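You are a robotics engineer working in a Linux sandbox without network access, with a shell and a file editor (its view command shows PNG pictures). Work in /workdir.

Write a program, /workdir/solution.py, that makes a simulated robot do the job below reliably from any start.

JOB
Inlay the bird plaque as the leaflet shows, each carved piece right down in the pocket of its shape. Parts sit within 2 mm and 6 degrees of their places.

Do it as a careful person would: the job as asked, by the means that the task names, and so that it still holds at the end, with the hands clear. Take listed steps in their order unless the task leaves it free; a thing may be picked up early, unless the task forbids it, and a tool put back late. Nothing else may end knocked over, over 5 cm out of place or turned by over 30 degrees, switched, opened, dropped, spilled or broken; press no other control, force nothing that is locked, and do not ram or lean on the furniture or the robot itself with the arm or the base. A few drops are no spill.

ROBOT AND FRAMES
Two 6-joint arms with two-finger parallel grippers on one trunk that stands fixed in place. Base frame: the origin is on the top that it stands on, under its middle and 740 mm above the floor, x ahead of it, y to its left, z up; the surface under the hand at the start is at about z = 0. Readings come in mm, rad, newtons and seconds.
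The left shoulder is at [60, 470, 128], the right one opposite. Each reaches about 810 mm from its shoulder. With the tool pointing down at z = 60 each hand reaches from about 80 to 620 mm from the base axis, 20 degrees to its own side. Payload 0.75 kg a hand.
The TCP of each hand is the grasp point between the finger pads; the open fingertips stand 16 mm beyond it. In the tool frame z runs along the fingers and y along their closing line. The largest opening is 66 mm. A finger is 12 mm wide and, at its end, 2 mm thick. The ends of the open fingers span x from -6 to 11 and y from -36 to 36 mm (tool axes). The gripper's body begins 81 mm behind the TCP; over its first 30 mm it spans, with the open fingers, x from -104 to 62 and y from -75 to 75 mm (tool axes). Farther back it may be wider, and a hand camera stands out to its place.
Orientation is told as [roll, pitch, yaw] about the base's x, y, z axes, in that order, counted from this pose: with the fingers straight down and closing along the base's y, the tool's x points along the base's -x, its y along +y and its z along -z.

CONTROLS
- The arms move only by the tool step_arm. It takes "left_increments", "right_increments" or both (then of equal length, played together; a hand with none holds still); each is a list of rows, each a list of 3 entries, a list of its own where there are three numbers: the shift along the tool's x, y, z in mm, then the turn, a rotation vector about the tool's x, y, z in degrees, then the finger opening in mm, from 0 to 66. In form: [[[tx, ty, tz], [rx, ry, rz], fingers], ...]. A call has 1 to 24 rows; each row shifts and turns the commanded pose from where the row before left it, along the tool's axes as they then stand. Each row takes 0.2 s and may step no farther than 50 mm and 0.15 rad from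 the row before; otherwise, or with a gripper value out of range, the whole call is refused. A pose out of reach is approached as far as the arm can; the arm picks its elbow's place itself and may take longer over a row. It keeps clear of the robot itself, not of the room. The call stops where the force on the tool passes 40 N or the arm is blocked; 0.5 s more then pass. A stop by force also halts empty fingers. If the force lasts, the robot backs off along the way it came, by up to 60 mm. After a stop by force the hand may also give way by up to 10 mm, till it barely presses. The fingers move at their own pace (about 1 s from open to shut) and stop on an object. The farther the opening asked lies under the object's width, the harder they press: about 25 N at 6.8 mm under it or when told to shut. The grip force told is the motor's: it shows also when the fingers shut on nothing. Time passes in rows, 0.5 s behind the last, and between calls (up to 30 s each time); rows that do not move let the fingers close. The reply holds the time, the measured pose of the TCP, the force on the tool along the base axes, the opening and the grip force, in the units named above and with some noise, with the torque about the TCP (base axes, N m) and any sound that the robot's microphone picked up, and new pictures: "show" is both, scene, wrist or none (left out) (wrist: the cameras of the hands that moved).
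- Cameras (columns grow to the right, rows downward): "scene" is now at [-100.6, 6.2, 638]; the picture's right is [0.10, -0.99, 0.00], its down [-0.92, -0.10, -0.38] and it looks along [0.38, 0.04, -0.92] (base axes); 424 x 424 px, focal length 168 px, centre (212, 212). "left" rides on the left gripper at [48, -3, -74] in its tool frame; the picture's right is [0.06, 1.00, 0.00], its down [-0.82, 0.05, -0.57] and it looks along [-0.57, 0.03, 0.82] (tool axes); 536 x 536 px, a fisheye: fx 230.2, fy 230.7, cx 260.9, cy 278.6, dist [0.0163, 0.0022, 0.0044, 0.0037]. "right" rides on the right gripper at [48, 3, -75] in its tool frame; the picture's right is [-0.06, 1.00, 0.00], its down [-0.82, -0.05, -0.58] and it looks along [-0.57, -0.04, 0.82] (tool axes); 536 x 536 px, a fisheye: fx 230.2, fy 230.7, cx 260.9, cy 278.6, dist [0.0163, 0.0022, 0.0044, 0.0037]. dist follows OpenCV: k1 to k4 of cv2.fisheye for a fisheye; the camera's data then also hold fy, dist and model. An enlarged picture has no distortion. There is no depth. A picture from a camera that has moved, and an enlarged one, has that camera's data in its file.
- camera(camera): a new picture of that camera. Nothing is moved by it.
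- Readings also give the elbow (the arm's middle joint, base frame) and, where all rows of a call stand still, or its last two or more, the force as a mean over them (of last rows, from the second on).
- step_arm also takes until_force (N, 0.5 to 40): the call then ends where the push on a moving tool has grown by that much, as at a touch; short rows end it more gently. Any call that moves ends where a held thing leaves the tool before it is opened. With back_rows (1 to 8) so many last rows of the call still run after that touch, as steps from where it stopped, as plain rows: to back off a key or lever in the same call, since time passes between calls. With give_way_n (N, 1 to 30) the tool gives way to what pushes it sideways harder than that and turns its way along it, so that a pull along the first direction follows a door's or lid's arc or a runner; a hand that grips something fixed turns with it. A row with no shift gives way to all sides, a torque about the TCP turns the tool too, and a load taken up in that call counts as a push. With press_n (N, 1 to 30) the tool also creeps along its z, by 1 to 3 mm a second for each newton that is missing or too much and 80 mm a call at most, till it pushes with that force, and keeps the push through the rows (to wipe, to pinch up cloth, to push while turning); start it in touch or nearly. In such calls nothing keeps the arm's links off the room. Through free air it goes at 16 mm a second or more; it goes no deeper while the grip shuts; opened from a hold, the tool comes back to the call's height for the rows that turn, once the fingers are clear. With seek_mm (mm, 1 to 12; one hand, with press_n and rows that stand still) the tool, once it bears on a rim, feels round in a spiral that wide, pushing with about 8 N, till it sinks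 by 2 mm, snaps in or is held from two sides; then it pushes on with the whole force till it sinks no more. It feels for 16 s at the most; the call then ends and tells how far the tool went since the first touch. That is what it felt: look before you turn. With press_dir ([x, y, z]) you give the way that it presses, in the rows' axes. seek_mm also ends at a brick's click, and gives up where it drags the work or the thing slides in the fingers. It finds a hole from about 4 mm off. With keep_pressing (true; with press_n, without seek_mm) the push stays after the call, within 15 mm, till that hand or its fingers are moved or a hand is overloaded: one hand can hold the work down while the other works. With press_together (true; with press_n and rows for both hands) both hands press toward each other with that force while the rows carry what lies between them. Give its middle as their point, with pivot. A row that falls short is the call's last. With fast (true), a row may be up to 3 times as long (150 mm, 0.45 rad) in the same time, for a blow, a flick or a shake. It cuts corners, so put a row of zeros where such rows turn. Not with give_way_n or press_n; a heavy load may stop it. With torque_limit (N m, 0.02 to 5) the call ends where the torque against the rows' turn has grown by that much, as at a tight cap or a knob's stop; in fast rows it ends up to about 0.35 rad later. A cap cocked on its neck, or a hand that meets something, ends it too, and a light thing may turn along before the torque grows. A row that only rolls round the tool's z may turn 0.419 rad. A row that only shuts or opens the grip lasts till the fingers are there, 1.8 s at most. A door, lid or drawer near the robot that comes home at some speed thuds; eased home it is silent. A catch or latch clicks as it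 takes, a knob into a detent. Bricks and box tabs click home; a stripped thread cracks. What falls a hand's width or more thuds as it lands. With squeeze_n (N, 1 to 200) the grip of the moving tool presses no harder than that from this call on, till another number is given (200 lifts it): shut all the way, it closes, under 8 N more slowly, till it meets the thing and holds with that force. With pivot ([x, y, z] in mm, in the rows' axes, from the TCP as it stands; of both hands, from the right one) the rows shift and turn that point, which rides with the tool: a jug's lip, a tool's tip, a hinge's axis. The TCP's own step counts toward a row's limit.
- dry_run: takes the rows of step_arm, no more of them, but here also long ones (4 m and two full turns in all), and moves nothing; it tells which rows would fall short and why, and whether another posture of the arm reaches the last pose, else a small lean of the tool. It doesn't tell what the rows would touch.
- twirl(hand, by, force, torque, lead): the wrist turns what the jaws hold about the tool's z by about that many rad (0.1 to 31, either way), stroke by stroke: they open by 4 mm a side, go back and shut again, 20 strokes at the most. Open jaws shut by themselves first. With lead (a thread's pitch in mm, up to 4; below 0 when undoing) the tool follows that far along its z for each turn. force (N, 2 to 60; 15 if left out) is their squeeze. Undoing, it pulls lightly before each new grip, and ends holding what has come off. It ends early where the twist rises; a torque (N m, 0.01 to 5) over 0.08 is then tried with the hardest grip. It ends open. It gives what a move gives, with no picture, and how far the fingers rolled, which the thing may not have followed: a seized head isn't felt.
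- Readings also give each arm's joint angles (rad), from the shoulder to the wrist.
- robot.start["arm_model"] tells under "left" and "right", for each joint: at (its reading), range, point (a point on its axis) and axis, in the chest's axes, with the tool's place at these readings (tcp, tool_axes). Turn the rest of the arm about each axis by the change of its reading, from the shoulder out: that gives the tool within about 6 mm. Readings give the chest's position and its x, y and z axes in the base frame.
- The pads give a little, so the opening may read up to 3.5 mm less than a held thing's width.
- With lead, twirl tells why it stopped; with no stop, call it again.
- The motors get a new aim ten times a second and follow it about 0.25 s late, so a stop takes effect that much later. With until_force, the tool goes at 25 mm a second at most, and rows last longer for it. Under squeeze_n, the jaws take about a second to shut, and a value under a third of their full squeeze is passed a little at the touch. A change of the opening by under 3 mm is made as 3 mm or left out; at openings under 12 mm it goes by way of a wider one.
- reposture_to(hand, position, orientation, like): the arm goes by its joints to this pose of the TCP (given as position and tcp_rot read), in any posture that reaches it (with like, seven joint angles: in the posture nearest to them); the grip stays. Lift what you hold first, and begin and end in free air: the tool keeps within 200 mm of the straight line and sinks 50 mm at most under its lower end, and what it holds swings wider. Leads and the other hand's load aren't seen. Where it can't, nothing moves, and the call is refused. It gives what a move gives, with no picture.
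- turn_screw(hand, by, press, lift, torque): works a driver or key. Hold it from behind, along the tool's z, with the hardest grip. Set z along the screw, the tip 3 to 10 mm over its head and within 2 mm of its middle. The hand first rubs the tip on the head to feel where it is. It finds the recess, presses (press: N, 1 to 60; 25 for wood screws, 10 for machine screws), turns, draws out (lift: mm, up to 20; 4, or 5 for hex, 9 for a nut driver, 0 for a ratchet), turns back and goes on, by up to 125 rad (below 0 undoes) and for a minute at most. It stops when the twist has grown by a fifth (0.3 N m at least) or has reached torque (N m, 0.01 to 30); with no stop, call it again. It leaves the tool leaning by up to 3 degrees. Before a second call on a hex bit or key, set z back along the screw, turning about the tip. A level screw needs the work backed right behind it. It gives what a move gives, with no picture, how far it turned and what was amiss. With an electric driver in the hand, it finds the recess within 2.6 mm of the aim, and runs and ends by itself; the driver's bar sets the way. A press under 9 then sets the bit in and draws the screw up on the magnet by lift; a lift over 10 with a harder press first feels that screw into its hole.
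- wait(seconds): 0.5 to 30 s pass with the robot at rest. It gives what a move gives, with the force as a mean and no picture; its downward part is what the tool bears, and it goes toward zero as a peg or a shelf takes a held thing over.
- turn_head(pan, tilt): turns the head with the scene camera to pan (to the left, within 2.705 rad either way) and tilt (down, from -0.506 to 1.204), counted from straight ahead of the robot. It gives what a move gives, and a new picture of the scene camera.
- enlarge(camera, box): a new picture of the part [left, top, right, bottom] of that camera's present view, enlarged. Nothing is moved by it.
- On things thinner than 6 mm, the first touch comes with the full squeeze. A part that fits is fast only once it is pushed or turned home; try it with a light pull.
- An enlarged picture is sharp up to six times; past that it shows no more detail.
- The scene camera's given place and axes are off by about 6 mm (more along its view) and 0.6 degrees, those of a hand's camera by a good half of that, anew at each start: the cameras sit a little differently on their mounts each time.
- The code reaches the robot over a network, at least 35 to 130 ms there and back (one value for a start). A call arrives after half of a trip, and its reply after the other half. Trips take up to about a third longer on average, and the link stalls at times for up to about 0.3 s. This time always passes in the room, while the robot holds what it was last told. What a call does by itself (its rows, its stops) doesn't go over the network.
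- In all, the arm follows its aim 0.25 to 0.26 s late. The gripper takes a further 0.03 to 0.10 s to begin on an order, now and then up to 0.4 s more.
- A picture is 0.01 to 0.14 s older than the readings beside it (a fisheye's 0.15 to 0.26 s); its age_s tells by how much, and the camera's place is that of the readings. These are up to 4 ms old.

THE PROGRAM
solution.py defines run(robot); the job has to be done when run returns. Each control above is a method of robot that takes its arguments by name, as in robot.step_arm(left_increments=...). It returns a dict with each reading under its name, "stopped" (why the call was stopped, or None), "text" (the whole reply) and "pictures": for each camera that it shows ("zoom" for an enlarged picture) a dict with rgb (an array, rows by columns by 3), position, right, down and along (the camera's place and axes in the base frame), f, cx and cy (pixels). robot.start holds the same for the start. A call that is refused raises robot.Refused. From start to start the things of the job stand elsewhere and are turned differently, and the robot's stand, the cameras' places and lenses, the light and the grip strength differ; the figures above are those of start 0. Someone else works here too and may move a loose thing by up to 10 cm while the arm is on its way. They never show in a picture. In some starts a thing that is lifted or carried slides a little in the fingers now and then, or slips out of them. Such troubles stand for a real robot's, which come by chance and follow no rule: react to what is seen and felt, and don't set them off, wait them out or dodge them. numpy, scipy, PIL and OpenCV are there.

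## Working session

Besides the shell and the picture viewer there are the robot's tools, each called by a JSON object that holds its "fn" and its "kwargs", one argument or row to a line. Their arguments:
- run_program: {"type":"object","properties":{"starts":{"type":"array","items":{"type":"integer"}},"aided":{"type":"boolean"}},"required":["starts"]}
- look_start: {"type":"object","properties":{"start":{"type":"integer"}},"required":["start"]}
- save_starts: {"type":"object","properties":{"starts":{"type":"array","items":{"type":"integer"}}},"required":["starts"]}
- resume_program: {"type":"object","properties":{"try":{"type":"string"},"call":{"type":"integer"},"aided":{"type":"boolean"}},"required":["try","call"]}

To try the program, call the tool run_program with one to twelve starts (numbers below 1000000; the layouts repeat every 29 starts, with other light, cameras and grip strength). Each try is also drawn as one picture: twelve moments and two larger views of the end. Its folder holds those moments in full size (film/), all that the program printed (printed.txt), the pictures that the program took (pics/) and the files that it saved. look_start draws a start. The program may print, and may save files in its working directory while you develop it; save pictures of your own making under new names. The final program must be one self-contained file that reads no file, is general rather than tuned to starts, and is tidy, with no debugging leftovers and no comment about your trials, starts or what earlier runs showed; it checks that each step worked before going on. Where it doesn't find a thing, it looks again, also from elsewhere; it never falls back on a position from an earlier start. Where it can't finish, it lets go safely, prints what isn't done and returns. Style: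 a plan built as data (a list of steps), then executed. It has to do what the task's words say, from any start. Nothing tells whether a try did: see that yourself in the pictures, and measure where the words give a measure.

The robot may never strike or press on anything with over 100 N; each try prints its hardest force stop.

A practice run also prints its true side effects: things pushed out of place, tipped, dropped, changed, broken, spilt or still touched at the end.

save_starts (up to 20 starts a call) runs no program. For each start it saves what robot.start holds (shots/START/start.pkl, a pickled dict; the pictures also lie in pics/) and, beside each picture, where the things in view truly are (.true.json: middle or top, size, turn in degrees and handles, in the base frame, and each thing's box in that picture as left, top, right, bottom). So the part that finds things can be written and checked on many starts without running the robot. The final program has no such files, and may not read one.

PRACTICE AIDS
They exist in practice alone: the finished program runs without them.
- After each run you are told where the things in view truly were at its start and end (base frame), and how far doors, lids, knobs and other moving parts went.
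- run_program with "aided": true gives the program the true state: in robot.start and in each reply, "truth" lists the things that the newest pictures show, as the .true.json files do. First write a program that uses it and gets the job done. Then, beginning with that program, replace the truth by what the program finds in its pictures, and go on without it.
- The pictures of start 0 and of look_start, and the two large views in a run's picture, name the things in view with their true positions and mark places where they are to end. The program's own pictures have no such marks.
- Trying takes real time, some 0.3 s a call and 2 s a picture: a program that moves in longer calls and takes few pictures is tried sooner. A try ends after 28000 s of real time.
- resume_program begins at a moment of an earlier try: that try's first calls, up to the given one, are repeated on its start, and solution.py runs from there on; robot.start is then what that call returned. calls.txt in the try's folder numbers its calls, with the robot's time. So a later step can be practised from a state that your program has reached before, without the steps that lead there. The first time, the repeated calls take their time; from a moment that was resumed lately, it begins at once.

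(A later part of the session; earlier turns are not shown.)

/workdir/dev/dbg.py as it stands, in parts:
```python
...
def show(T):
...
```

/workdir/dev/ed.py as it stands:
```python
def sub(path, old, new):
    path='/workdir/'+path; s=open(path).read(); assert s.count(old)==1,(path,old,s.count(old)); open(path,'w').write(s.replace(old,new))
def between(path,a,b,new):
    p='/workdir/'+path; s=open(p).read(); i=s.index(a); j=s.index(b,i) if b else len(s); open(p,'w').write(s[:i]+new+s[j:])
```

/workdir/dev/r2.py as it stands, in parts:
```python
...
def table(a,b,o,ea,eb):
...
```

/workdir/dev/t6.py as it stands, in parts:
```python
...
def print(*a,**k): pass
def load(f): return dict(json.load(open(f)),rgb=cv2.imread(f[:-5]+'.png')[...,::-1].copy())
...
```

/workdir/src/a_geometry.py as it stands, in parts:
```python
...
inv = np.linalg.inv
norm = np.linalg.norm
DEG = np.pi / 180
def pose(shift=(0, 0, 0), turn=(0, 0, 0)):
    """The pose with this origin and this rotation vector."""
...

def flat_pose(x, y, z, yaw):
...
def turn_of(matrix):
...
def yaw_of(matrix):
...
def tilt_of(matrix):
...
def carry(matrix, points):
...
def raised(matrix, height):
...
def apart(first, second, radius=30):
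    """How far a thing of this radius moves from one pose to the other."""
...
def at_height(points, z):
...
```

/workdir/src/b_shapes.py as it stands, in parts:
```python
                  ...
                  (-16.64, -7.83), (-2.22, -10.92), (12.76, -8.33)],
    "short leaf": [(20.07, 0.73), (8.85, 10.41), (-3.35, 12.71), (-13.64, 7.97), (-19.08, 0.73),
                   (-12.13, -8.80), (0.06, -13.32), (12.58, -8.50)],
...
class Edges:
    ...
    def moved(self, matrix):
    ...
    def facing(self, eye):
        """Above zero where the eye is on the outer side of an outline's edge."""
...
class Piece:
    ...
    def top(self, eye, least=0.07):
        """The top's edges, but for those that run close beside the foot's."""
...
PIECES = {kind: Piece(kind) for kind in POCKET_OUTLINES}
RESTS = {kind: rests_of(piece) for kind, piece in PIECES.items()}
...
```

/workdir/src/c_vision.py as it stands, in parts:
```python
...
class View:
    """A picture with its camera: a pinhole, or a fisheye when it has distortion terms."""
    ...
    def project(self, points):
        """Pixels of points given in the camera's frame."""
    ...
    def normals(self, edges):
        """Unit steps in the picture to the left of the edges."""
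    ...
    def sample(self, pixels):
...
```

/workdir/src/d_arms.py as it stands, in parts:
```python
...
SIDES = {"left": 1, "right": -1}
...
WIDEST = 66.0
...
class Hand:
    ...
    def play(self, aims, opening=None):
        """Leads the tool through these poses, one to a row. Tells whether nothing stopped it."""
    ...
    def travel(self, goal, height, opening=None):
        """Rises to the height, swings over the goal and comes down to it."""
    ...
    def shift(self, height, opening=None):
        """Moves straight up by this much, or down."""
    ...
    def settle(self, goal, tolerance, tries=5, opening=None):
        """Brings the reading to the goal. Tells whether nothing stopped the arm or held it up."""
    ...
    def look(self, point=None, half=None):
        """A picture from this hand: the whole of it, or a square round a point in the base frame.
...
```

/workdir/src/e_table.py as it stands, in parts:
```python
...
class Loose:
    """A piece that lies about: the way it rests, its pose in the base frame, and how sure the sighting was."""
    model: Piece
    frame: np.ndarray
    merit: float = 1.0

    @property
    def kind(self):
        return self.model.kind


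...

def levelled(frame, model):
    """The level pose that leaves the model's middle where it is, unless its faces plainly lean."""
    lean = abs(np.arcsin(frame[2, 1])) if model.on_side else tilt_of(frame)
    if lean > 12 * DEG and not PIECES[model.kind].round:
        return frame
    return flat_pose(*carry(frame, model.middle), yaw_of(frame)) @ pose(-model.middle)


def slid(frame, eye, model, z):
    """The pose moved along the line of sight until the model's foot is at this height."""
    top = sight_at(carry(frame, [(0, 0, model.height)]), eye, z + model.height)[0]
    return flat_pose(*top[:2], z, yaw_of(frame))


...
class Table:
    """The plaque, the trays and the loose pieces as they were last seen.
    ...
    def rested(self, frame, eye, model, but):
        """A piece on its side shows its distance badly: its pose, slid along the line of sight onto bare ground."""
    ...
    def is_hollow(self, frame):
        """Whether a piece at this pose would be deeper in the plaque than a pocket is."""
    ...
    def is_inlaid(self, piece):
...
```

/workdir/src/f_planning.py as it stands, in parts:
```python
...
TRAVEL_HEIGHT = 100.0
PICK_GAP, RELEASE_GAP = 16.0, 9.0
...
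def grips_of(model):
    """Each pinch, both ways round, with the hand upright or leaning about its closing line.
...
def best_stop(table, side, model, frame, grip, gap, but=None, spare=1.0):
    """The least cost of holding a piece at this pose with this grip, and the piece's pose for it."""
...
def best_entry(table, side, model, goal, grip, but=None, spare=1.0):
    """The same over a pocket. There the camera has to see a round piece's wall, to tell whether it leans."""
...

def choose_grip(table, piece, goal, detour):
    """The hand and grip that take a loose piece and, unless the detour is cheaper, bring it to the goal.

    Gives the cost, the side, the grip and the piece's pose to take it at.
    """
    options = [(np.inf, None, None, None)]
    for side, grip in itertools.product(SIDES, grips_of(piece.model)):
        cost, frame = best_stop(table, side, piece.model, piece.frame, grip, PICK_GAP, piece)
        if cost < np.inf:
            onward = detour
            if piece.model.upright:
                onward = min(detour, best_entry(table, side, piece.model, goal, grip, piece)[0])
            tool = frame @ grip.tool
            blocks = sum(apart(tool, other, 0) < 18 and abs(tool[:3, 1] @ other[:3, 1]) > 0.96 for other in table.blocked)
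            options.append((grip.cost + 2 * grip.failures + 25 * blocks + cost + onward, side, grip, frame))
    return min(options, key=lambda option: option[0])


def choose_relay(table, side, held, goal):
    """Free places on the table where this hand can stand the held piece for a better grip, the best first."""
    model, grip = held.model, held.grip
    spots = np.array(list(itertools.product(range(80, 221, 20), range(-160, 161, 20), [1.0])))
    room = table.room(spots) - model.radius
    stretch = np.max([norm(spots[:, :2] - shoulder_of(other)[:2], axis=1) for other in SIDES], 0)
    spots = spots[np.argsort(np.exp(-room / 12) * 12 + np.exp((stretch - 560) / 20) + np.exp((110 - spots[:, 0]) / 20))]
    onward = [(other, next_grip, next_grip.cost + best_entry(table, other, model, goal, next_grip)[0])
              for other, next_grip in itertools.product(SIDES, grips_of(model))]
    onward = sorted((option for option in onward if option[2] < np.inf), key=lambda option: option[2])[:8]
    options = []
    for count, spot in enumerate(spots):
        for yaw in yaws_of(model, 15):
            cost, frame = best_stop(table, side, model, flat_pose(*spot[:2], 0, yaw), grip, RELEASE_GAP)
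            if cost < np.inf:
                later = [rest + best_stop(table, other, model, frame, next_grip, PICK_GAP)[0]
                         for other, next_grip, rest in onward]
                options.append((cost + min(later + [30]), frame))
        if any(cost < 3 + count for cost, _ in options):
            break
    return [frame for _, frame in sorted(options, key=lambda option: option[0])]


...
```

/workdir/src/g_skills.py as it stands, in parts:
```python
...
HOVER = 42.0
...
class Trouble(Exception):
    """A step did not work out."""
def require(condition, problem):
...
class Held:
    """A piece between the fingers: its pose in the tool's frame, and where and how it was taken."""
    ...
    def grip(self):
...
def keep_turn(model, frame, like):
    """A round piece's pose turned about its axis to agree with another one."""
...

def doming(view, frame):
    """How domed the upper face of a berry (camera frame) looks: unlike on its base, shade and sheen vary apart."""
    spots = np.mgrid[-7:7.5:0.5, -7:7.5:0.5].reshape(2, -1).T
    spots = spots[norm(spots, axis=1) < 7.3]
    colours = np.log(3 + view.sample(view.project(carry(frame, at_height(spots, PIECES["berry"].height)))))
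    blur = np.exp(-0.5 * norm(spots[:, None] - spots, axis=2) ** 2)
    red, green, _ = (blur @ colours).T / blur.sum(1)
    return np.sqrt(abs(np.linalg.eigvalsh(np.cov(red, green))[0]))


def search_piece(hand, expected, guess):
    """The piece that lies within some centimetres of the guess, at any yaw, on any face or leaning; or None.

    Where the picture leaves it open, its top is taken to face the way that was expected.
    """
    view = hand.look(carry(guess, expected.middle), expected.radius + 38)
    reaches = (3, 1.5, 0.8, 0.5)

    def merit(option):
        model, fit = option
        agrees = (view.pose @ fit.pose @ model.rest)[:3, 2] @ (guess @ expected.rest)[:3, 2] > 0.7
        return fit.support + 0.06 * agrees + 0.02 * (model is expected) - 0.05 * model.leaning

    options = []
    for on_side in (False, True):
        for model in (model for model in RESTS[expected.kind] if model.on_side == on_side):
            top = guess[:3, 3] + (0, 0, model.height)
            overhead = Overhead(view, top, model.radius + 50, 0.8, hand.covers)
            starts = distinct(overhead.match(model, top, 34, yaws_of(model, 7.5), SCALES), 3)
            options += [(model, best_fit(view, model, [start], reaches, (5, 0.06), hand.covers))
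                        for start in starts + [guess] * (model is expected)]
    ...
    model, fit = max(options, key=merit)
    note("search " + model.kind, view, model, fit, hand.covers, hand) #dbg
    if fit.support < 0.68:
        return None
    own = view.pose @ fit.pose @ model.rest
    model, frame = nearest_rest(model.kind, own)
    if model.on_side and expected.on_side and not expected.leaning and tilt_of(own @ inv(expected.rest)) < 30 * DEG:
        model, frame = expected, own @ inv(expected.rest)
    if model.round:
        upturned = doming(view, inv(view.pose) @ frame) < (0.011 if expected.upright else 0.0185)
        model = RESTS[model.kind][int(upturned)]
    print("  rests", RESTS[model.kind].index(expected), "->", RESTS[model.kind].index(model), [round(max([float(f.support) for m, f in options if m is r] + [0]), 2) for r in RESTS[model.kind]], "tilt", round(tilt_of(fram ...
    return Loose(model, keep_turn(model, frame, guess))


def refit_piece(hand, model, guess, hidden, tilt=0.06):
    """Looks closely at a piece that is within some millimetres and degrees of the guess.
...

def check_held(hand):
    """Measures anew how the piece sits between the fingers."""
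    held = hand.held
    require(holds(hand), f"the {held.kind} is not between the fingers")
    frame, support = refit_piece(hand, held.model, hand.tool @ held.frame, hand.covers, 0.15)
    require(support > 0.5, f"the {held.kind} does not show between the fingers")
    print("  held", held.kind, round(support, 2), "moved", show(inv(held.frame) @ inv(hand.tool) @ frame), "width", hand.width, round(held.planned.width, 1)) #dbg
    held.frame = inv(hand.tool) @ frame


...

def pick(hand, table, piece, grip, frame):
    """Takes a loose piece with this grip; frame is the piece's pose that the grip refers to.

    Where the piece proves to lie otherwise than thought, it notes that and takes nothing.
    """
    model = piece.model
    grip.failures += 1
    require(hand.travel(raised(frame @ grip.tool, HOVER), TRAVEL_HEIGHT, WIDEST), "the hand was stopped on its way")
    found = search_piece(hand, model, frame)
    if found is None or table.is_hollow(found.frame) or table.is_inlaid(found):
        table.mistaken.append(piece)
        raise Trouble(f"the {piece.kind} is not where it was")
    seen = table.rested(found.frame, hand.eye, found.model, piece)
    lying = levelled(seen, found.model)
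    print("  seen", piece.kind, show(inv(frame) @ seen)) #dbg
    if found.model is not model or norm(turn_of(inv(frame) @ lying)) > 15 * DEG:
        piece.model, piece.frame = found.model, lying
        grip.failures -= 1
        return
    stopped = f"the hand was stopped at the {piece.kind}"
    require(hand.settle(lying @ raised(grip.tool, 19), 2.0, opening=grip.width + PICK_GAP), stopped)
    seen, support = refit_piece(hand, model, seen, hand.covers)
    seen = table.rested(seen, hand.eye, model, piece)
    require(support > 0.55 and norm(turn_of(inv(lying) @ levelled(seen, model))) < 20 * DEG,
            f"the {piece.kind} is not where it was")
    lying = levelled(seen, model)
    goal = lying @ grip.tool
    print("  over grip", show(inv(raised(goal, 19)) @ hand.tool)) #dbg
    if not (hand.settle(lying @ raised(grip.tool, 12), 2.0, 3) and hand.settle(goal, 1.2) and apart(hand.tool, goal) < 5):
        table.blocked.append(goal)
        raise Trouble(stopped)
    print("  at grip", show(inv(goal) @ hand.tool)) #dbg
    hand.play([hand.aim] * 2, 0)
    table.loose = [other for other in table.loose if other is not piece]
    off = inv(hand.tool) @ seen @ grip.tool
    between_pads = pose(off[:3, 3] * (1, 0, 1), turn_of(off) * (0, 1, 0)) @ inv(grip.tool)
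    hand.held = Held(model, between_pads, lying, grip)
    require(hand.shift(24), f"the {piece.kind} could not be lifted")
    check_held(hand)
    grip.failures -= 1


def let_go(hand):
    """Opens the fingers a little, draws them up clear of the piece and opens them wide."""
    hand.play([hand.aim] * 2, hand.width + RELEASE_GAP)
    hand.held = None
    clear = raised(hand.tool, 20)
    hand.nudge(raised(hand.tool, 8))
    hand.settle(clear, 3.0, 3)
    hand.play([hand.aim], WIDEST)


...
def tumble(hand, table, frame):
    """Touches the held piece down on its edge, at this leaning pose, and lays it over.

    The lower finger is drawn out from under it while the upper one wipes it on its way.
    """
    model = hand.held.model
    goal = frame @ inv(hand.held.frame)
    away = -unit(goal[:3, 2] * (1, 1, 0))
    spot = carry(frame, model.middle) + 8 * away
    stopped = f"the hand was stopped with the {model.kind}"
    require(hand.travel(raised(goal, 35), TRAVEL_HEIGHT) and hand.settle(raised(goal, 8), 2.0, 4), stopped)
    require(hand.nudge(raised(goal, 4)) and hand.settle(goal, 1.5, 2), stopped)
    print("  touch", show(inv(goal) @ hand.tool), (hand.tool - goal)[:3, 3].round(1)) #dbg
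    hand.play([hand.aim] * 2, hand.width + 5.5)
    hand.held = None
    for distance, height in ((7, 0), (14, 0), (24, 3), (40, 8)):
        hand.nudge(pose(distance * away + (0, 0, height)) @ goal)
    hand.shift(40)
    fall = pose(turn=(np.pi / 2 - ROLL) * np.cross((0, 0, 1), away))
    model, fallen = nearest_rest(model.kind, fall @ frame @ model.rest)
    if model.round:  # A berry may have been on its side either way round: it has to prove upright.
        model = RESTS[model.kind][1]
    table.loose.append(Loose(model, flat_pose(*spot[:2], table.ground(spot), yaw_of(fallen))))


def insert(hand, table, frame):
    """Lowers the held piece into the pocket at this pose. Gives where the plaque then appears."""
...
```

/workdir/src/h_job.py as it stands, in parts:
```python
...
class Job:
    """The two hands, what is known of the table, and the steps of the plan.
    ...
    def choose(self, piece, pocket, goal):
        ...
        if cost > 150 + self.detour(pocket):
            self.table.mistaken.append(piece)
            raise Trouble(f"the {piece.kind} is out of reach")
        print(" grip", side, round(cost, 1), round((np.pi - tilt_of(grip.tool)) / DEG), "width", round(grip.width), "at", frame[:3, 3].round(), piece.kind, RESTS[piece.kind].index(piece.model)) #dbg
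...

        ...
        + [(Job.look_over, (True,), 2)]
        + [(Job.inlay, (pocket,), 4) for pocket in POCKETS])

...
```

```bash
cd /workdir && python3 - <<'EOF'
import sys; sys.path.insert(0,'dev')
from ed import sub,between
between('src/g_skills.py',"def doming(","def search_piece(",
'''def doming(view, frame):
    """How domed the upper face of a berry (camera frame) looks: unlike on its base, shade and sheen vary apart."""
    spots = np.mgrid[-7:7.5:0.5, -7:7.5:0.5].reshape(2, -1).T
    spots = spots[norm(spots, axis=1) < 7.3]
    colours = np.log(3 + view.sample(view.project(carry(frame, at_height(spots, PIECES["berry"].height)))))
    blur = np.exp(-0.5 * norm(spots[:, None] - spots, axis=2) ** 2)
    red, green, _ = (blur @ colours).T / blur.sum(1)
    return np.sqrt(abs(np.linalg.eigvalsh(np.cov(red, green))[0]))


def dark_lip(view, frame):
    """How dark a line runs round the lower end of a berry (camera frame), as it does under the carved top."""
    foot = PIECES["berry"].foot
    foot = foot[foot.facing(inv(frame)[:3, 3]) > 0.1].moved(frame)
    if len(foot) < 5:
        return 0.0
    offsets = np.linspace(-1.5, 1.5, 61)[:, None] * view.focal[0] / norm(frame[:3, 3])
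    red = np.log(3 + view.sample(view.project(foot.points)[:, None] + offsets * view.normals(foot)[:, None])[..., 0])
    return np.median((np.minimum(red[:, :-20], red[:, 20:]) - red[:, 10:-10]).max(1))


def berry_rest(hand):
    """Which way up the held berry is."""
    berry, frame = hand.held.model, inv(hand.camera) @ hand.held.frame
    view = hand.look(carry(hand.tool @ hand.held.frame, berry.middle), berry.radius + 9)
    print("  berry cues %.1f %.2f" % (1000 * doming(view, frame), dark_lip(view, frame))) #dbg
    return RESTS[berry.kind][int(doming(view, frame) - 0.025 * min(dark_lip(view, frame), 0.5) < 0.014)]


''')
sub('src/g_skills.py','''    if model.round:
        upturned = doming(view, inv(view.pose) @ frame) < (0.011 if expected.upright else 0.0185)
        model = RESTS[model.kind][int(upturned)]
''','''    if model.round and expected.round:
        model = expected
''')
sub('src/g_skills.py','''    check_held(hand)
    grip.failures -= 1
''','''    check_held(hand)
    if model.round:
        hand.held.model = berry_rest(hand)
    grip.failures -= 1
''')
sub('src/g_skills.py','''    if model.round:  # A berry may have been on its side either way round: it has to prove upright.
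        model = RESTS[model.kind][1]
''','')
sub('src/h_job.py',"(Job.inlay, (pocket,), 4)","(Job.inlay, (pocket,), 12)")
EOF
grep -n "=====" runs/028_start7/log.txt | sed -n 3,17p | tr '\n' ' '; echo; awk '/===== upper short/{f=1} /===== right short/{if(f)exit} f' runs/028_start7/log.txt | grep "grip [lr]\|rests\|TRUTH\|tumble \[\|relay\|Looking\|DROP \|fell short\|STOP" | sed 's/\[[0-9., ]*\] tilt/tilt/' | cut -c1-100 | awk '{printf "%s |", $0; if ($2=="tumble"||$2=="relay"||$2=="Looking") print ""}' | sed 's/#[0-9]*  *//2g; s/short leaf/SL/g; s/\.0//g' | cut -c1-330 | head -40
```

```text
58:#33 ===== body 212:#146 ===== wing 286:#203 ===== tail 314:#233 ===== branch 515:#436 ===== left long leaf 560:#502 ===== upper long leaf 647:#602 ===== lower long leaf 701:#668 ===== upper short leaf 2511:#1647 ===== right short leaf 2710:#1728 ===== lower short leaf 2750:#1775 ===== upper berry 2866:#1865 ===== lower berry 2897:#1900 ===== True 2966:#1906 ===== body 2967:#1906 ===== wing 
#668  grip right 7.3 0 width 25 at [ 298. -261.    6.] SL 0 |rests 0 -> 0 tilt 1 |TRUTH [(3, 0, [296, -263, 15])]  |relay [160.   0.   0.] |
#695  grip left 0.6 0 width 25 at [160.   0.   0.] SL 0 |rests 0 -> 0 tilt 1 |TRUTH [(4, 0, [158, -3, 9])]  |DROP SL |Looking again: DROPPED SL. |
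#714  grip left 1.3 10 width 24 at [437. 113.  24.] SL 0 |rests 0 -> 4 tilt 39 |TRUTH [(4, 52, [433, 114, 33])]  |Looking again: the SL is out of reach. |
#721  grip left 26.6 0 width 25 at [437. 114.  24.] SL 1 |rests 1 -> 4 tilt 40 |TRUTH [(4, 52, [433, 114, 33])]  |Looking again: the SL is out of reach. |
#728  grip right 23.3 0 width 25 at [ 298. -186.    6.] SL 0 |rests 0 -> 0 tilt 1 |TRUTH [(3, 0, [296, -188, 15])]  |relay [160.   0.   0.] |
#755  grip left 0.6 0 width 24 at [160.   0.   0.] SL 0 |rests 0 -> 0 tilt 1 |TRUTH [(4, 0, [157, -2, 9])]  |Looking again: the hand was stopped with the SL. |
#779 The left hand fell short: stopped in row 6 (left hand): the held thing left the tool; the comma |grip left 0.6 0 width 24 at [152.  11.   0.] SL 0 |rests 0 -> 0 tilt 1 |TRUTH [(4, 0, [148, 10, 9])]  |Looking again: something is in the SL's way. |
#833  grip left 0.6 0 width 24 at [152.  12.   0.] SL 0 |rests 0 -> 0 tilt 1 |TRUTH [(4, 0, [148, 10, 9])]  |STOP lag left [  3.  16. -33.] |Looking again: the hand was stopped with the SL. |
#880  grip left 0.6 0 width 24 at [152.  14.   0.] SL 0 |rests 0 -> 0 tilt 1 |TRUTH [(3, 0, [149, 12, 9])]  |Looking again: something is in the SL's way. |
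#932  grip left 0.6 0 width 24 at [153.  14.   0.] SL 0 |rests 0 -> 0 tilt 1 |TRUTH [(4, 0, [150, 12, 9])]  |Looking again: something is in the SL's way. |
#979  grip left 0.6 0 width 24 at [155.  16.   0.] SL 0 |rests 0 -> 0 tilt 1 |TRUTH [(4, 0, [152, 14, 9])]  |STOP lag left [ -9.   6. -33.] |Looking again: the hand was stopped with the SL. |
#1029  grip left 0.6 0 width 24 at [154.  15.   0.] SL 0 |rests 0 -> 0 tilt 1 |TRUTH [(4, 0, [150, 13, 9])]  |Looking again: something is in the SL's way. |
#1077  grip left 0.6 0 width 24 at [154.  13.   0.] SL 0 |rests 0 -> 0 tilt 1 |TRUTH [(4, 0, [151, 11, 9])]  |STOP lag left [ -9.  12. -34.] |Looking again: the hand was stopped with the SL. |
#1126  grip left 0.6 0 width 24 at [155.  15.   0.] SL 0 |rests 0 -> 0 tilt 1 |TRUTH [(4, 0, [151, 14, 9])]  |STOP lag left [ -2.  15. -32.] |Looking again: the hand was stopped with the SL. |
#1177  grip left 0.6 0 width 24 at [156.  17.   0.] SL 0 |rests 0 -> 0 tilt 1 |TRUTH [(4, 0, [153, 15, 9])]  |STOP lag left [ -2.  13. -34.] |Looking again: the hand was stopped with the SL. |
#1228  grip left 0.5 0 width 24 at [155.  16.   0.] SL 0 |rests 0 -> 0 tilt 1 |TRUTH [(4, 0, [151, 14, 9])]  |STOP lag left [-17.   2. -32.] |Looking again: the hand was stopped with the SL. |
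#1278  grip left 0.5 0 width 24 at [153.  13.   0.] SL 0 |rests 0 -> 0 tilt 1 |TRUTH [(4, 0, [150, 12, 9])]  |STOP lag left [-12.   4. -33.] |Looking again: the hand was stopped with the SL. |
#1330  grip left 0.5 0 width 24 at [152.  14.   0.] SL 0 |rests 0 -> 0 tilt 1 |TRUTH [(4, 0, [149, 12, 9])]  |Looking again: something is in the SL's way. |
#1378  grip left 0.5 0 width 24 at [153.  12.   0.] SL 0 |rests 0 -> 0 tilt 1 |TRUTH [(4, 0, [149, 10, 9])]  |Looking again: something is in the SL's way. |
#1428  grip left 0.5 0 width 24 at [152.  11.   0.] SL 0 |rests 0 -> 0 tilt 1 |TRUTH [(4, 0, [149, 10, 9])]  |Looking again: something is in the SL's way. |
#1479  grip left 0.5 0 width 24 at [154.  13.   0.] SL 0 |rests 0 -> 0 tilt 1 |TRUTH [(4, 0, [151, 11, 9])]  |Looking again: something is in the SL's way. |
#1511 The left hand fell short: stopped in row 6 (left hand): the held thing left the tool; the comm |grip left 0.5 0 width 24 at [154.  18.   0.] SL 0 |rests 0 -> 0 tilt 1 |TRUTH [(4, 0, [151, 16, 9])]  |Looking again: something is in the SL's way. |
#1568  grip left 0.5 0 width 24 at [154.  20.   0.] SL 0 |rests 0 -> 0 tilt 1 |TRUTH [(4, 0, [150, 18, 9])]  |STOP lag left [-17.  -1. -32.] |Looking again: the hand was stopped with the SL. |
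#1618  grip left 0.5 0 width 24 at [153.  17.   0.] SL 0 |rests 0 -> 0 tilt 1 |TRUTH [(4, 0, [150, 15, 9])]  |Looking again: something is in the SL's way. |
```

```bash
cd /workdir && grep -n "berry_rest\|, 12)" src/g_skills.py src/h_job.py | head; python3 - <<'EOF'
import sys; sys.path.insert(0,'dev')
from ed import sub,between
between('src/e_table.py',"def levelled(","def slid(",
'''def levelled(frame, model, steepest=np.pi):
    """The level pose that leaves the model's middle where it is. If its faces plainly lean, it keeps that much lean."""
    lean = abs(np.arcsin(frame[2, 1])) if model.on_side else tilt_of(frame)
    share = min(1, steepest / tilt_of(frame)) if lean > 12 * DEG and not PIECES[model.kind].round else 0
    centred = frame @ pose(model.middle)
    return between(flat_pose(*centred[:3, 3], yaw_of(frame)), centred, share) @ pose(-model.middle)


''')
between('src/f_planning.py',"def choose_grip(","def choose_relay(",
'''def choose_grip(table, piece, goal, detour):
    """The hand and grip that take a loose piece and, unless the detour is cheaper, bring it to the goal.

    Gives the cost, the side, the grip and the piece's pose to take it at. For a piece that leans
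    further than the hand can, that is a less steep one: the closing fingers then right it.
    """
    options, tilt = [(np.inf, None, None, None)], tilt_of(piece.frame)
    leans = [tilt] + [lean * DEG for lean in (30, 20, 10, 0) if lean * DEG < tilt - 5 * DEG]
    for side, grip, lean in itertools.product(SIDES, grips_of(piece.model), leans):
        cost, frame = best_stop(table, side, piece.model, levelled(piece.frame, piece.model, lean), grip, PICK_GAP, piece)
        if cost < np.inf:
            tool, onward = frame @ grip.tool, detour
            if piece.model.upright:
                onward = min(detour, best_entry(table, side, piece.model, goal, grip, piece)[0])
            blocks = sum(apart(tool, other, 0) < 18 and abs(tool[:3, 1] @ other[:3, 1]) > 0.96 for other in table.blocked)
            cost += grip.cost + 2 * grip.failures + 25 * blocks + (tilt - lean) / (2 * DEG)
            options.append((cost + onward, side, grip, frame))
    return min(options, key=lambda option: option[0])


''')
between('src/g_skills.py',"def pick(","def let_go(",
'''def pick(hand, table, piece, grip, frame):
    """Takes a loose piece with this grip; frame is the piece's pose that the grip refers to.

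    Where the piece proves to lie otherwise than thought, it notes that and takes nothing.
    """
    model, askew = piece.model, tilt_of(piece.frame) - tilt_of(frame)
    steepest = tilt_of(frame) if askew > DEG else np.pi
    grip.failures += 1
    require(hand.travel(raised(frame @ grip.tool, HOVER), TRAVEL_HEIGHT, WIDEST), "the hand was stopped on its way")
    found = search_piece(hand, model, piece.frame)
    if found is None or table.is_hollow(found.frame) or table.is_inlaid(found):
        table.mistaken.append(piece)
        raise Trouble(f"the {piece.kind} is not where it was")
    seen = keep_turn(found.model, table.rested(found.frame, hand.eye, found.model, piece), frame)
    lying = levelled(seen, found.model, steepest)
    print("  seen", piece.kind, show(inv(frame) @ seen)) #dbg
    if found.model is not model or norm(turn_of(inv(frame) @ lying)) > 15 * DEG:
        piece.model, piece.frame, piece.merit = found.model, levelled(seen, found.model), 1.0
        grip.failures -= 1
        return
    stopped = f"the hand was stopped at the {piece.kind}"
    require(hand.settle(lying @ raised(grip.tool, 19), 2.0, opening=grip.width + PICK_GAP + 12 * askew), stopped)
    seen, support = refit_piece(hand, model, seen, hand.covers)
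    seen = table.rested(seen, hand.eye, model, piece)
    require(support > 0.55 and norm(turn_of(inv(lying) @ levelled(seen, model, steepest))) < 20 * DEG,
            f"the {piece.kind} is not where it was")
    lying = levelled(seen, model, steepest)
    above, goal = lying @ raised(grip.tool, 12), lying @ grip.tool
    print("  over grip", show(inv(raised(goal, 19)) @ hand.tool)) #dbg
    if not (hand.settle(above, 2.0, 3) and hand.settle(goal, 1.2) and apart(hand.tool, goal) < 5):
        table.blocked.append(goal)
        raise Trouble(stopped)
    print("  at grip", show(inv(goal) @ hand.tool)) #dbg
    hand.play([hand.aim] * 2, 0)
    table.loose = [other for other in table.loose if other is not piece]
    off = inv(hand.tool) @ seen @ grip.tool
    between_pads = pose(off[:3, 3] * (1, 0, 1), turn_of(off) * (0, 1, 0)) @ inv(grip.tool)
    hand.held = Held(model, between_pads, lying, grip)
    require(hand.shift(24), f"the {piece.kind} could not be lifted")
    check_held(hand)
    if model.round:
        hand.held.model = berry_rest(hand)
    grip.failures -= 1


''')
sub('src/h_job.py','''            self.table.mistaken.append(piece)
            raise Trouble(f"the {piece.kind} is out of reach")''','''            if piece.merit < 1:
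                self.table.mistaken.append(piece)
            raise Trouble(f"the {piece.kind} is out of reach")''')
sub('src/e_table.py','''    """A piece that lies about: the way it rests, its pose in the base frame, and how sure the sighting was."""''',
'''    """A piece that lies about: the way it rests and its pose in the base frame.

    merit tells how sure the sighting is; it is 1 once a hand has seen the piece from close by.
    """''')
EOF
cat > /tmp/tl.py <<'EOF'
exec(open('/workdir/dev/lib.py').read())
class Rb: start=pickle.load(open('/workdir/shots/7/start.pkl','rb'))
T=Table(Rb()); T.frame=flat_pose(364,37,0,-91*DEG); T.trays=[flat_pose(352,310,0,0),flat_pose(355,-265,0,0)]
m=RESTS['short leaf'][4]
for roll in (0,20,40,-40):
    out=[]
    for a in range(0,360,30):
        f=flat_pose(437,113,33,a*DEG)@pose(turn=(roll*DEG,0,0))@pose(-m.middle); t=time.time()
        c,s,g,fr=choose_grip(T,Loose(m,f),T.frame,8); out.append((round(min(999,float(c))),None if fr is None else round(tilt_of(fr)/DEG)))
    print(roll,out,'%.2fs'%(time.time()-t))
f=flat_pose(300,0,6,1.0); print(np.abs(levelled(f,PIECES['wing'],tilt_of(f))-f).max(), tilt_of(f))
EOF
python3 /tmp/tl.py; python3 dev/b3.py >/dev/null; python3 - <<'EOF'
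exec(open('/workdir/dev/lib.py').read())
B=[b for b in pickle.load(open('/workdir/dev/berries2.pkl','rb')) if b['held']]
for up in (True,False):
    S=[(1000*(doming(View(b['pic']),b['pose'])-0.025*min(dark_lip(View(b['pic']),b['pose']),.5))) for b in B if b['up']==up]
    print(up,len(S),np.sort(S)[:6] if up else np.sort(S)[-6:])
EOF
```

```text
src/g_skills.py:70:def berry_rest(hand):
src/g_skills.py:207:    if not (hand.settle(lying @ raised(grip.tool, 12), 2.0, 3) and hand.settle(goal, 1.2) and apart(hand.tool, goal) < 5):
src/g_skills.py:219:        hand.held.model = berry_rest(hand)
src/g_skills.py:282:        require(hand.settle(seen @ place @ raised(inv(held.frame), 12), 1.5, 3), stopped)
src/h_job.py:172:        + [(Job.inlay, (pocket,), 12) for pocket in POCKETS])
0 [(9, 0), (9, 0), (9, 0), (8, 0), (10, 0), (11, 0), (9, 0), (9, 0), (9, 0), (8, 0), (10, 0), (11, 0)] 0.05s
20 [(14, 10), (15, 10), (19, 0), (14, 10), (17, 10), (18, 20), (14, 10), (13, 10), (13, 10), (13, 10), (14, 10), (14, 10)] 0.16s
40 [(20, 40), (25, 10), (29, 0), (22, 40), (26, 30), (26, 30), (15, 40), (15, 40), (15, 40), (15, 40), (15, 40), (16, 40)] 0.24s
-40 [(15, 40), (15, 40), (15, 40), (15, 40), (15, 40), (16, 40), (20, 40), (25, 10), (29, 0), (22, 40), (26, 30), (26, 30)] 0.19s
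0.0 0.0
True 282 [11.68 17.42 19.69 19.83 20.2  20.21]
False 33 [ 7.17  7.81  8.17  8.61  9.51 31.38]
```

```bash
cd /workdir && python3 - <<'EOF'
import sys; sys.path.insert(0,'dev')
from ed import sub
sub('src/g_skills.py',"    return Loose(model, keep_turn(model, frame, guess))","    return Loose(model, frame)")
EOF
dev/build.sh dev/x_drop.py && echo built
```

```text
built
```

{"fn": "run_program", "kwargs": {
  "starts": [7,10,19,22,25,28],
  "aided": true
}}

```text
start 7: the program ran to its end; ended at 2790 s after 1944 calls; force stops 1, the hardest at 44 N; side effects: none; picture: runs/029_start7/film.png
truly, at the start (base frame, mm): walnut plaque middle [364.0, 37.0, 12.0], turned -91.0 degrees; bird body middle [397.0, 355.0, 16.0], turned -101.0 degrees; bird wing middle [409.0, 251.0, 15.0], turned -64.0 degrees; bird tail middle [323.0, 238.0, 16.0], turned -124.0 degrees; branch middle [278.0, 354.0, 15.0], turned -79.0 degrees; long leaf middle [401.0, -187.0, 15.0], turned -90.0 degrees; long leaf middle [400.0, -263.0, 15.0], turned -105.0 degrees; long leaf middle [400.0, -340.0, 15.0], turned -150.0 degrees; short leaf middle [296.0, -188.0, 15.0], turned -120.0 degrees; short leaf middle [296.0, -263.0, 15.0], turned -80.0 degrees; short leaf middle [296.0, -338.0, 15.0], turned -25.0 degrees; berry middle [221.0, 325.0, 15.0], turned -103.0 degrees; berry middle [258.0, 218.0, 15.0], turned -89.0 degrees; leaf tray middle [355.0, -265.0, 8.0], turned -90.0 degrees; bird tray middle [352.0, 310.0, 8.0], turned -89.0 degrees; leaflet middle [615.0, 59.0, 133.0], turned -88.0 degrees
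truly, at the end (base frame, mm): walnut plaque middle [364.0, 36.0, 12.0], turned -93.0 degrees; bird body middle [379.0, 43.0, 28.0], turned -92.0 degrees; bird wing middle [371.0, 35.0, 41.0], turned -92.0 degrees; bird tail middle [316.0, 14.0, 28.0], turned -93.0 degrees; branch middle [326.0, 72.0, 27.0], turned -101.0 degrees; long leaf middle [386.0, 103.0, 27.0], turned -77.0 degrees; long leaf middle [317.0, -32.0, 27.0], turned 127.0 degrees; long leaf middle [423.0, -30.0, 27.0], turned -127.0 degrees; short leaf middle [440.0, 98.0, 27.0], turned -58.0 degrees; short leaf middle [317.0, 300.0, 15.0], turned -164.0 degrees; short leaf middle [369.0, -33.0, 27.0], turned -173.0 degrees; berry middle [287.0, 51.0, 27.0], turned -157.0 degrees; berry middle [441.0, 11.0, 27.0], turned -166.0 degrees; bird tray middle [349.0, 312.0, 8.0], turned -89.0 degrees; leaf tray middle [355.0, -265.0, 8.0], turned -90.0 degrees; duster middle [321.0, -521.0, 19.0], its own corners [[269.0, -541.0, 7.0], [227.0, -470.0, 1.0], [317.0, -547.0, 44.0], [369.0, -599.0, 1.0]], 21% lying open
#1704 The left hand fell short: stopped in row 3 (left hand): the force on the tool passed its limit at 44 N (the readings are from after the stop); the commanded pose is now the measured one.
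#1944 Not done: lower short leaf

start 10: the program ran to its end; ended at 2234 s after 1784 calls; force stops 0; side effects: none; picture: runs/029_start10/film.png
truly, at the start (base frame, mm): walnut plaque middle [295.0, 16.0, 12.0], turned 23.0 degrees; bird body middle [401.0, 350.0, 16.0], turned -102.0 degrees; bird wing middle [411.0, 246.0, 15.0], turned -65.0 degrees; bird tail middle [325.0, 234.0, 16.0], turned -125.0 degrees; branch middle [281.0, 351.0, 15.0], turned -80.0 degrees; long leaf middle [401.0, -187.0, 15.0], turned -90.0 degrees; long leaf middle [400.0, -263.0, 15.0], turned -105.0 degrees; long leaf middle [400.0, -340.0, 15.0], turned -150.0 degrees; short leaf middle [296.0, -188.0, 15.0], turned -120.0 degrees; short leaf middle [296.0, -263.0, 15.0], turned -80.0 degrees; short leaf middle [296.0, -338.0, 15.0], turned -25.0 degrees; berry middle [237.0, 352.0, 15.0], turned 146.0 degrees; berry middle [260.0, 215.0, 15.0], turned -90.0 degrees; leaf tray middle [355.0, -265.0, 8.0], turned -90.0 degrees; bird tray middle [355.0, 305.0, 8.0], turned -90.0 degrees; leaflet middle [607.0, 29.0, 133.0], turned -91.0 degrees
truly, at the end (base frame, mm): walnut plaque middle [295.0, 16.0, 12.0], turned 23.0 degrees; bird body middle [282.0, 27.0, 28.0], turned 23.0 degrees; bird wing middle [293.0, 23.0, 41.0], turned 23.0 degrees; bird tail middle [335.0, -19.0, 28.0], turned 24.0 degrees; branch middle [278.0, -35.0, 27.0], turned 14.0 degrees; long leaf middle [375.0, 3.0, 27.0], turned -118.0 degrees; long leaf middle [226.0, 7.0, 27.0], turned 38.0 degrees; long leaf middle [329.0, 97.0, 27.0], turned -12.0 degrees; short leaf middle [206.0, 58.0, 27.0], turned 57.0 degrees; short leaf middle [262.0, -79.0, 27.0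], turned 146.0 degrees; short leaf middle [356.0, 49.0, 27.0], turned -57.0 degrees; berry middle [284.0, 95.0, 27.0], turned 38.0 degrees; berry middle [314.0, -61.0, 27.0], turned 58.0 degrees; leaf tray middle [355.0, -265.0, 8.0], turned -90.0 degrees; bird tray middle [365.0, 305.0, 8.0], turned -90.0 degrees; duster middle [321.0, -521.0, 19.0], its own corners [[269.0, -541.0, 7.0], [227.0, -470.0, 1.0], [317.0, -547.0, 44.0], [369.0, -599.0, 1.0]], 21% lying open
#899 The left hand fell short: stopped in row 4 (left hand): the held thing left the tool; the commanded pose is now the measured one.
#917 The left hand fell short: stopped in row 4 (left hand): the held thing left the tool; the commanded pose is now the measured one.
#944 The left hand fell short: stopped in row 4 (left hand): the held thing left the tool; the commanded pose is now the measured one.
#963 The left hand fell short: stopped in row 4 (left hand): the held thing left the tool; the commanded pose is now the measured one.
#994 The left hand fell short: stopped in row 4 (left hand): the held thing left the tool; the commanded pose is now the measured one.
#1107 The left hand fell short: out of reach.
#1114 The left hand fell short: out of reach.
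#1784 Done: every piece is inlaid.

start 19: the program ran to its end; ended at 1302 s after 1039 calls; force stops 0; side effects: none; picture: runs/029_start19/film.png
truly, at the start (base frame, mm): walnut plaque middle [330.0, 74.0, 12.0], turned 16.0 degrees; bird body middle [401.0, 400.0, 16.0], turned -102.0 degrees; bird wing middle [411.0, 296.0, 15.0], turned -65.0 degrees; bird tail middle [325.0, 284.0, 16.0], turned -125.0 degrees; branch middle [281.0, 401.0, 15.0], turned -80.0 degrees; long leaf middle [401.0, -137.0, 15.0], turned -90.0 degrees; long leaf middle [400.0, -213.0, 15.0], turned -105.0 degrees; long leaf middle [400.0, -290.0, 15.0], turned -150.0 degrees; short leaf middle [296.0, -138.0, 15.0], turned -120.0 degrees; short leaf middle [296.0, -213.0, 15.0], turned -80.0 degrees; short leaf middle [296.0, -288.0, 15.0], turned -25.0 degrees; berry middle [254.0, 331.0, 15.0], turned 38.0 degrees; berry middle [260.0, 265.0, 15.0], turned -90.0 degrees; leaf tray middle [355.0, -215.0, 8.0], turned -90.0 degrees; bird tray middle [355.0, 355.0, 8.0], turned -90.0 degrees; leaflet middle [620.0, 45.0, 133.0], turned -89.0 degrees
truly, at the end (base frame, mm): walnut plaque middle [329.0, 76.0, 12.0], turned 16.0 degrees; bird body middle [318.0, 89.0, 28.0], turned 15.0 degrees; bird wing middle [328.0, 83.0, 41.0], turned 15.0 degrees; bird tail middle [366.0, 37.0, 28.0], turned 16.0 degrees; branch middle [306.0, 29.0, 27.0], turned 8.0 degrees; long leaf middle [259.0, 75.0, 27.0], turned 31.0 degrees; long leaf middle [408.0, 54.0, 27.0], turned -124.0 degrees; long leaf middle [373.0, 153.0, 27.0], turned -19.0 degrees; short leaf middle [285.0, -13.0, 27.0], turned 141.0 degrees; short leaf middle [246.0, 129.0, 27.0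], turned 51.0 degrees; short leaf middle [394.0, 102.0, 27.0], turned -65.0 degrees; berry middle [339.0, -2.0, 27.0], turned 173.0 degrees; berry middle [328.0, 157.0, 27.0], turned -97.0 degrees; bird tray middle [355.0, 355.0, 8.0], turned -90.0 degrees; leaf tray middle [358.0, -215.0, 8.0], turned -90.0 degrees; duster middle [321.0, -471.0, 19.0], its own corners [[269.0, -491.0, 7.0], [227.0, -420.0, 1.0], [317.0, -497.0, 44.0], [369.0, -549.0, 1.0]], 21% lying open
#693 The left hand fell short: stopped in row 6 (left hand): the held thing left the tool; the commanded pose is now the measured one.
#1039 Done: every piece is inlaid.

start 22: the program ran to its end; ended at 1075 s after 833 calls; force stops 0; side effects: none; picture: runs/029_start22/film.png
truly, at the start (base frame, mm): walnut plaque middle [263.0, 29.0, 12.0], turned -168.0 degrees; bird body middle [401.0, 350.0, 16.0], turned -102.0 degrees; bird wing middle [411.0, 245.0, 15.0], turned -65.0 degrees; bird tail middle [325.0, 234.0, 16.0], turned -125.0 degrees; branch middle [282.0, 351.0, 15.0], turned -80.0 degrees; long leaf middle [401.0, -187.0, 15.0], turned -90.0 degrees; long leaf middle [400.0, -264.0, 15.0], turned -105.0 degrees; long leaf middle [400.0, -340.0, 15.0], turned -150.0 degrees; short leaf middle [296.0, -188.0, 15.0], turned -120.0 degrees; short leaf middle [296.0, -263.0, 15.0], turned -80.0 degrees; short leaf middle [296.0, -338.0, 15.0], turned -25.0 degrees; berry middle [119.0, 252.0, 9.0], turned 137.0 degrees; berry middle [260.0, 215.0, 15.0], turned -90.0 degrees; leaf tray middle [355.0, -265.0, 8.0], turned -90.0 degrees; bird tray middle [355.0, 305.0, 8.0], turned -90.0 degrees; leaflet middle [610.0, 75.0, 133.0], turned -92.0 degrees
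truly, at the end (base frame, mm): walnut plaque middle [262.0, 27.0, 12.0], turned -167.0 degrees; bird body middle [272.0, 14.0, 28.0], turned -167.0 degrees; bird wing middle [262.0, 20.0, 41.0], turned -167.0 degrees; bird tail middle [228.0, 68.0, 28.0], turned -167.0 degrees; branch middle [288.0, 73.0, 27.0], turned -175.0 degrees; long leaf middle [214.0, -48.0, 27.0], turned 157.0 degrees; long leaf middle [184.0, 53.0, 27.0], turned 53.0 degrees; long leaf middle [332.0, 24.0, 27.0], turned -153.0 degrees; short leaf middle [342.0, -30.0, 27.0], turned -132.0 degrees; short leaf middle [196.0, 4.0, 27.0], turned 113.0 degrees; short leaf middle [311.0, 114.0, 27.0], turned -42.0 degrees; berry middle [256.0, 105.0, 27.0], turned 150.0 degrees; berry middle [259.0, -53.0, 27.0], turned -108.0 degrees; bird tray middle [357.0, 309.0, 8.0], turned -91.0 degrees; leaf tray middle [355.0, -265.0, 8.0], turned -90.0 degrees; duster middle [321.0, -521.0, 19.0], its own corners [[269.0, -541.0, 7.0], [227.0, -470.0, 1.0], [316.0, -547.0, 44.0], [369.0, -599.0, 1.0]], 21% lying open
#833 Done: every piece is inlaid.

start 25: the program ran to its end; ended at 901 s after 774 calls; force stops 0; side effects: none; picture: runs/029_start25/film.png
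truly, at the start (base frame, mm): walnut plaque middle [346.0, 9.0, 12.0], turned -177.0 degrees; bird body middle [401.0, 350.0, 16.0], turned -102.0 degrees; bird wing middle [411.0, 245.0, 15.0], turned -65.0 degrees; bird tail middle [325.0, 234.0, 16.0], turned -125.0 degrees; branch middle [282.0, 351.0, 15.0], turned -80.0 degrees; long leaf middle [401.0, -187.0, 15.0], turned -90.0 degrees; long leaf middle [400.0, -264.0, 15.0], turned -105.0 degrees; long leaf middle [400.0, -340.0, 15.0], turned -150.0 degrees; short leaf middle [296.0, -188.0, 15.0], turned -120.0 degrees; short leaf middle [296.0, -263.0, 15.0], turned -80.0 degrees; short leaf middle [296.0, -338.0, 15.0], turned -25.0 degrees; berry middle [236.0, 349.0, 15.0], turned 87.0 degrees; berry middle [260.0, 215.0, 15.0], turned -90.0 degrees; leaf tray middle [355.0, -265.0, 8.0], turned -90.0 degrees; bird tray middle [355.0, 305.0, 8.0], turned -90.0 degrees; leaflet middle [616.0, 0.0, 133.0], turned -91.0 degrees
truly, at the end (base frame, mm): walnut plaque middle [346.0, 9.0, 12.0], turned -178.0 degrees; bird body middle [354.0, -5.0, 28.0], turned -178.0 degrees; bird wing middle [345.0, 3.0, 41.0], turned -178.0 degrees; bird tail middle [320.0, 56.0, 28.0], turned -178.0 degrees; branch middle [380.0, 50.0, 27.0], turned 174.0 degrees; long leaf middle [275.0, 48.0, 27.0], turned 42.0 degrees; long leaf middle [286.0, -56.0, 27.0], turned 148.0 degrees; long leaf middle [414.0, -7.0, 27.0], turned -163.0 degrees; short leaf middle [415.0, -61.0, 27.0], turned -143.0 degrees; short leaf middle [278.0, -1.0, 27.0], turned 102.0 degrees; short leaf middle [410.0, 86.0, 27.0], turned -52.0 degrees; berry middle [355.0, 87.0, 27.0], turned 66.0 degrees; berry middle [330.0, -69.0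, 27.0], turned -136.0 degrees; bird tray middle [355.0, 305.0, 8.0], turned -90.0 degrees; leaf tray middle [355.0, -265.0, 8.0], turned -90.0 degrees; duster middle [321.0, -521.0, 19.0], its own corners [[269.0, -541.0, 7.0], [227.0, -470.0, 1.0], [316.0, -547.0, 44.0], [369.0, -599.0, 1.0]], 21% lying open
#774 Done: every piece is inlaid.

start 28: the program ran to its end; ended at 946 s after 789 calls; force stops 0; side effects: none; picture: runs/029_start28/film.png
truly, at the start (base frame, mm): walnut plaque middle [343.0, 24.0, 12.0], turned -95.0 degrees; bird body middle [401.0, 350.0, 16.0], turned -102.0 degrees; bird wing middle [411.0, 246.0, 15.0], turned -65.0 degrees; bird tail middle [325.0, 234.0, 16.0], turned -125.0 degrees; branch middle [281.0, 351.0, 15.0], turned -80.0 degrees; long leaf middle [401.0, -187.0, 15.0], turned -90.0 degrees; long leaf middle [400.0, -263.0, 15.0], turned -105.0 degrees; long leaf middle [400.0, -340.0, 15.0], turned -150.0 degrees; short leaf middle [296.0, -188.0, 15.0], turned -120.0 degrees; short leaf middle [296.0, -263.0, 15.0], turned -80.0 degrees; short leaf middle [296.0, -338.0, 15.0], turned -25.0 degrees; berry middle [225.0, 380.0, 15.0], turned -144.0 degrees; berry middle [260.0, 215.0, 15.0], turned -90.0 degrees; leaf tray middle [355.0, -265.0, 8.0], turned -90.0 degrees; bird tray middle [355.0, 305.0, 8.0], turned -90.0 degrees; leaflet middle [618.0, 17.0, 133.0], turned -91.0 degrees
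truly, at the end (base frame, mm): walnut plaque middle [342.0, 26.0, 12.0], turned -95.0 degrees; bird body middle [358.0, 32.0, 28.0], turned -96.0 degrees; bird wing middle [349.0, 24.0, 41.0], turned -95.0 degrees; bird tail middle [292.0, 6.0, 28.0], turned -95.0 degrees; branch middle [305.0, 64.0, 27.0], turned -103.0 degrees; long leaf middle [398.0, -43.0, 27.0], turned -130.0 degrees; long leaf middle [293.0, -40.0, 27.0], turned 125.0 degrees; long leaf middle [367.0, 91.0, 27.0], turned -81.0 degrees; short leaf middle [421.0, 84.0, 27.0], turned -61.0 degrees; short leaf middle [343.0, -43.0, 27.0], turned -175.0 degrees; short leaf middle [274.0, 99.0, 27.0], turned 30.0 degrees; berry middle [265.0, 44.0, 27.0], turned -37.0 degrees; berry middle [417.0, -2.0, 27.0], turned -109.0 degrees; bird tray middle [355.0, 305.0, 8.0], turned -90.0 degrees; leaf tray middle [355.0, -265.0, 8.0], turned -90.0 degrees; duster middle [321.0, -521.0, 19.0], its own corners [[269.0, -541.0, 7.0], [227.0, -470.0, 1.0], [317.0, -547.0, 44.0], [369.0, -599.0, 1.0]], 21% lying open
#789 Done: every piece is inlaid.
```

```bash
cd /workdir && ls && wc -l src/* && cat dev/final.sh dev/build.sh && ls runs 2>/dev/null | tail -20
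```

```text
__pycache__
dev
final_v1.py
pics
runs
shots
solution.py
src
src_v1
src_v2
src_v3
src_v4
src_v5
start0
  121 src/a_geometry.py
  319 src/b_shapes.py
  270 src/c_vision.py
  224 src/d_arms.py
  216 src/e_table.py
  201 src/f_planning.py
  339 src/g_skills.py
  195 src/h_job.py
 1885 total
#!/bin/bash
cd /workdir; cat src/[a-y]_*.py | grep -v '#dbg$' > solution.py; python3 -m py_compile solution.py; wc -l solution.py; grep -n 'dbg\|note(\|peek(\|show(' solution.py | grep -v 'self.note(\|def note('
#!/bin/bash
cd /workdir; cat src/[a-y]_*.py "$@" dev/dbg.py > solution.py; python3 -m py_compile solution.py
026_start115
026_start89
027_start1
027_start10
027_start13
027_start16
027_start4
027_start7
028_start1
028_start10
028_start13
028_start16
028_start4
028_start7
029_start10
029_start19
029_start22
029_start25
029_start28
029_start7
```

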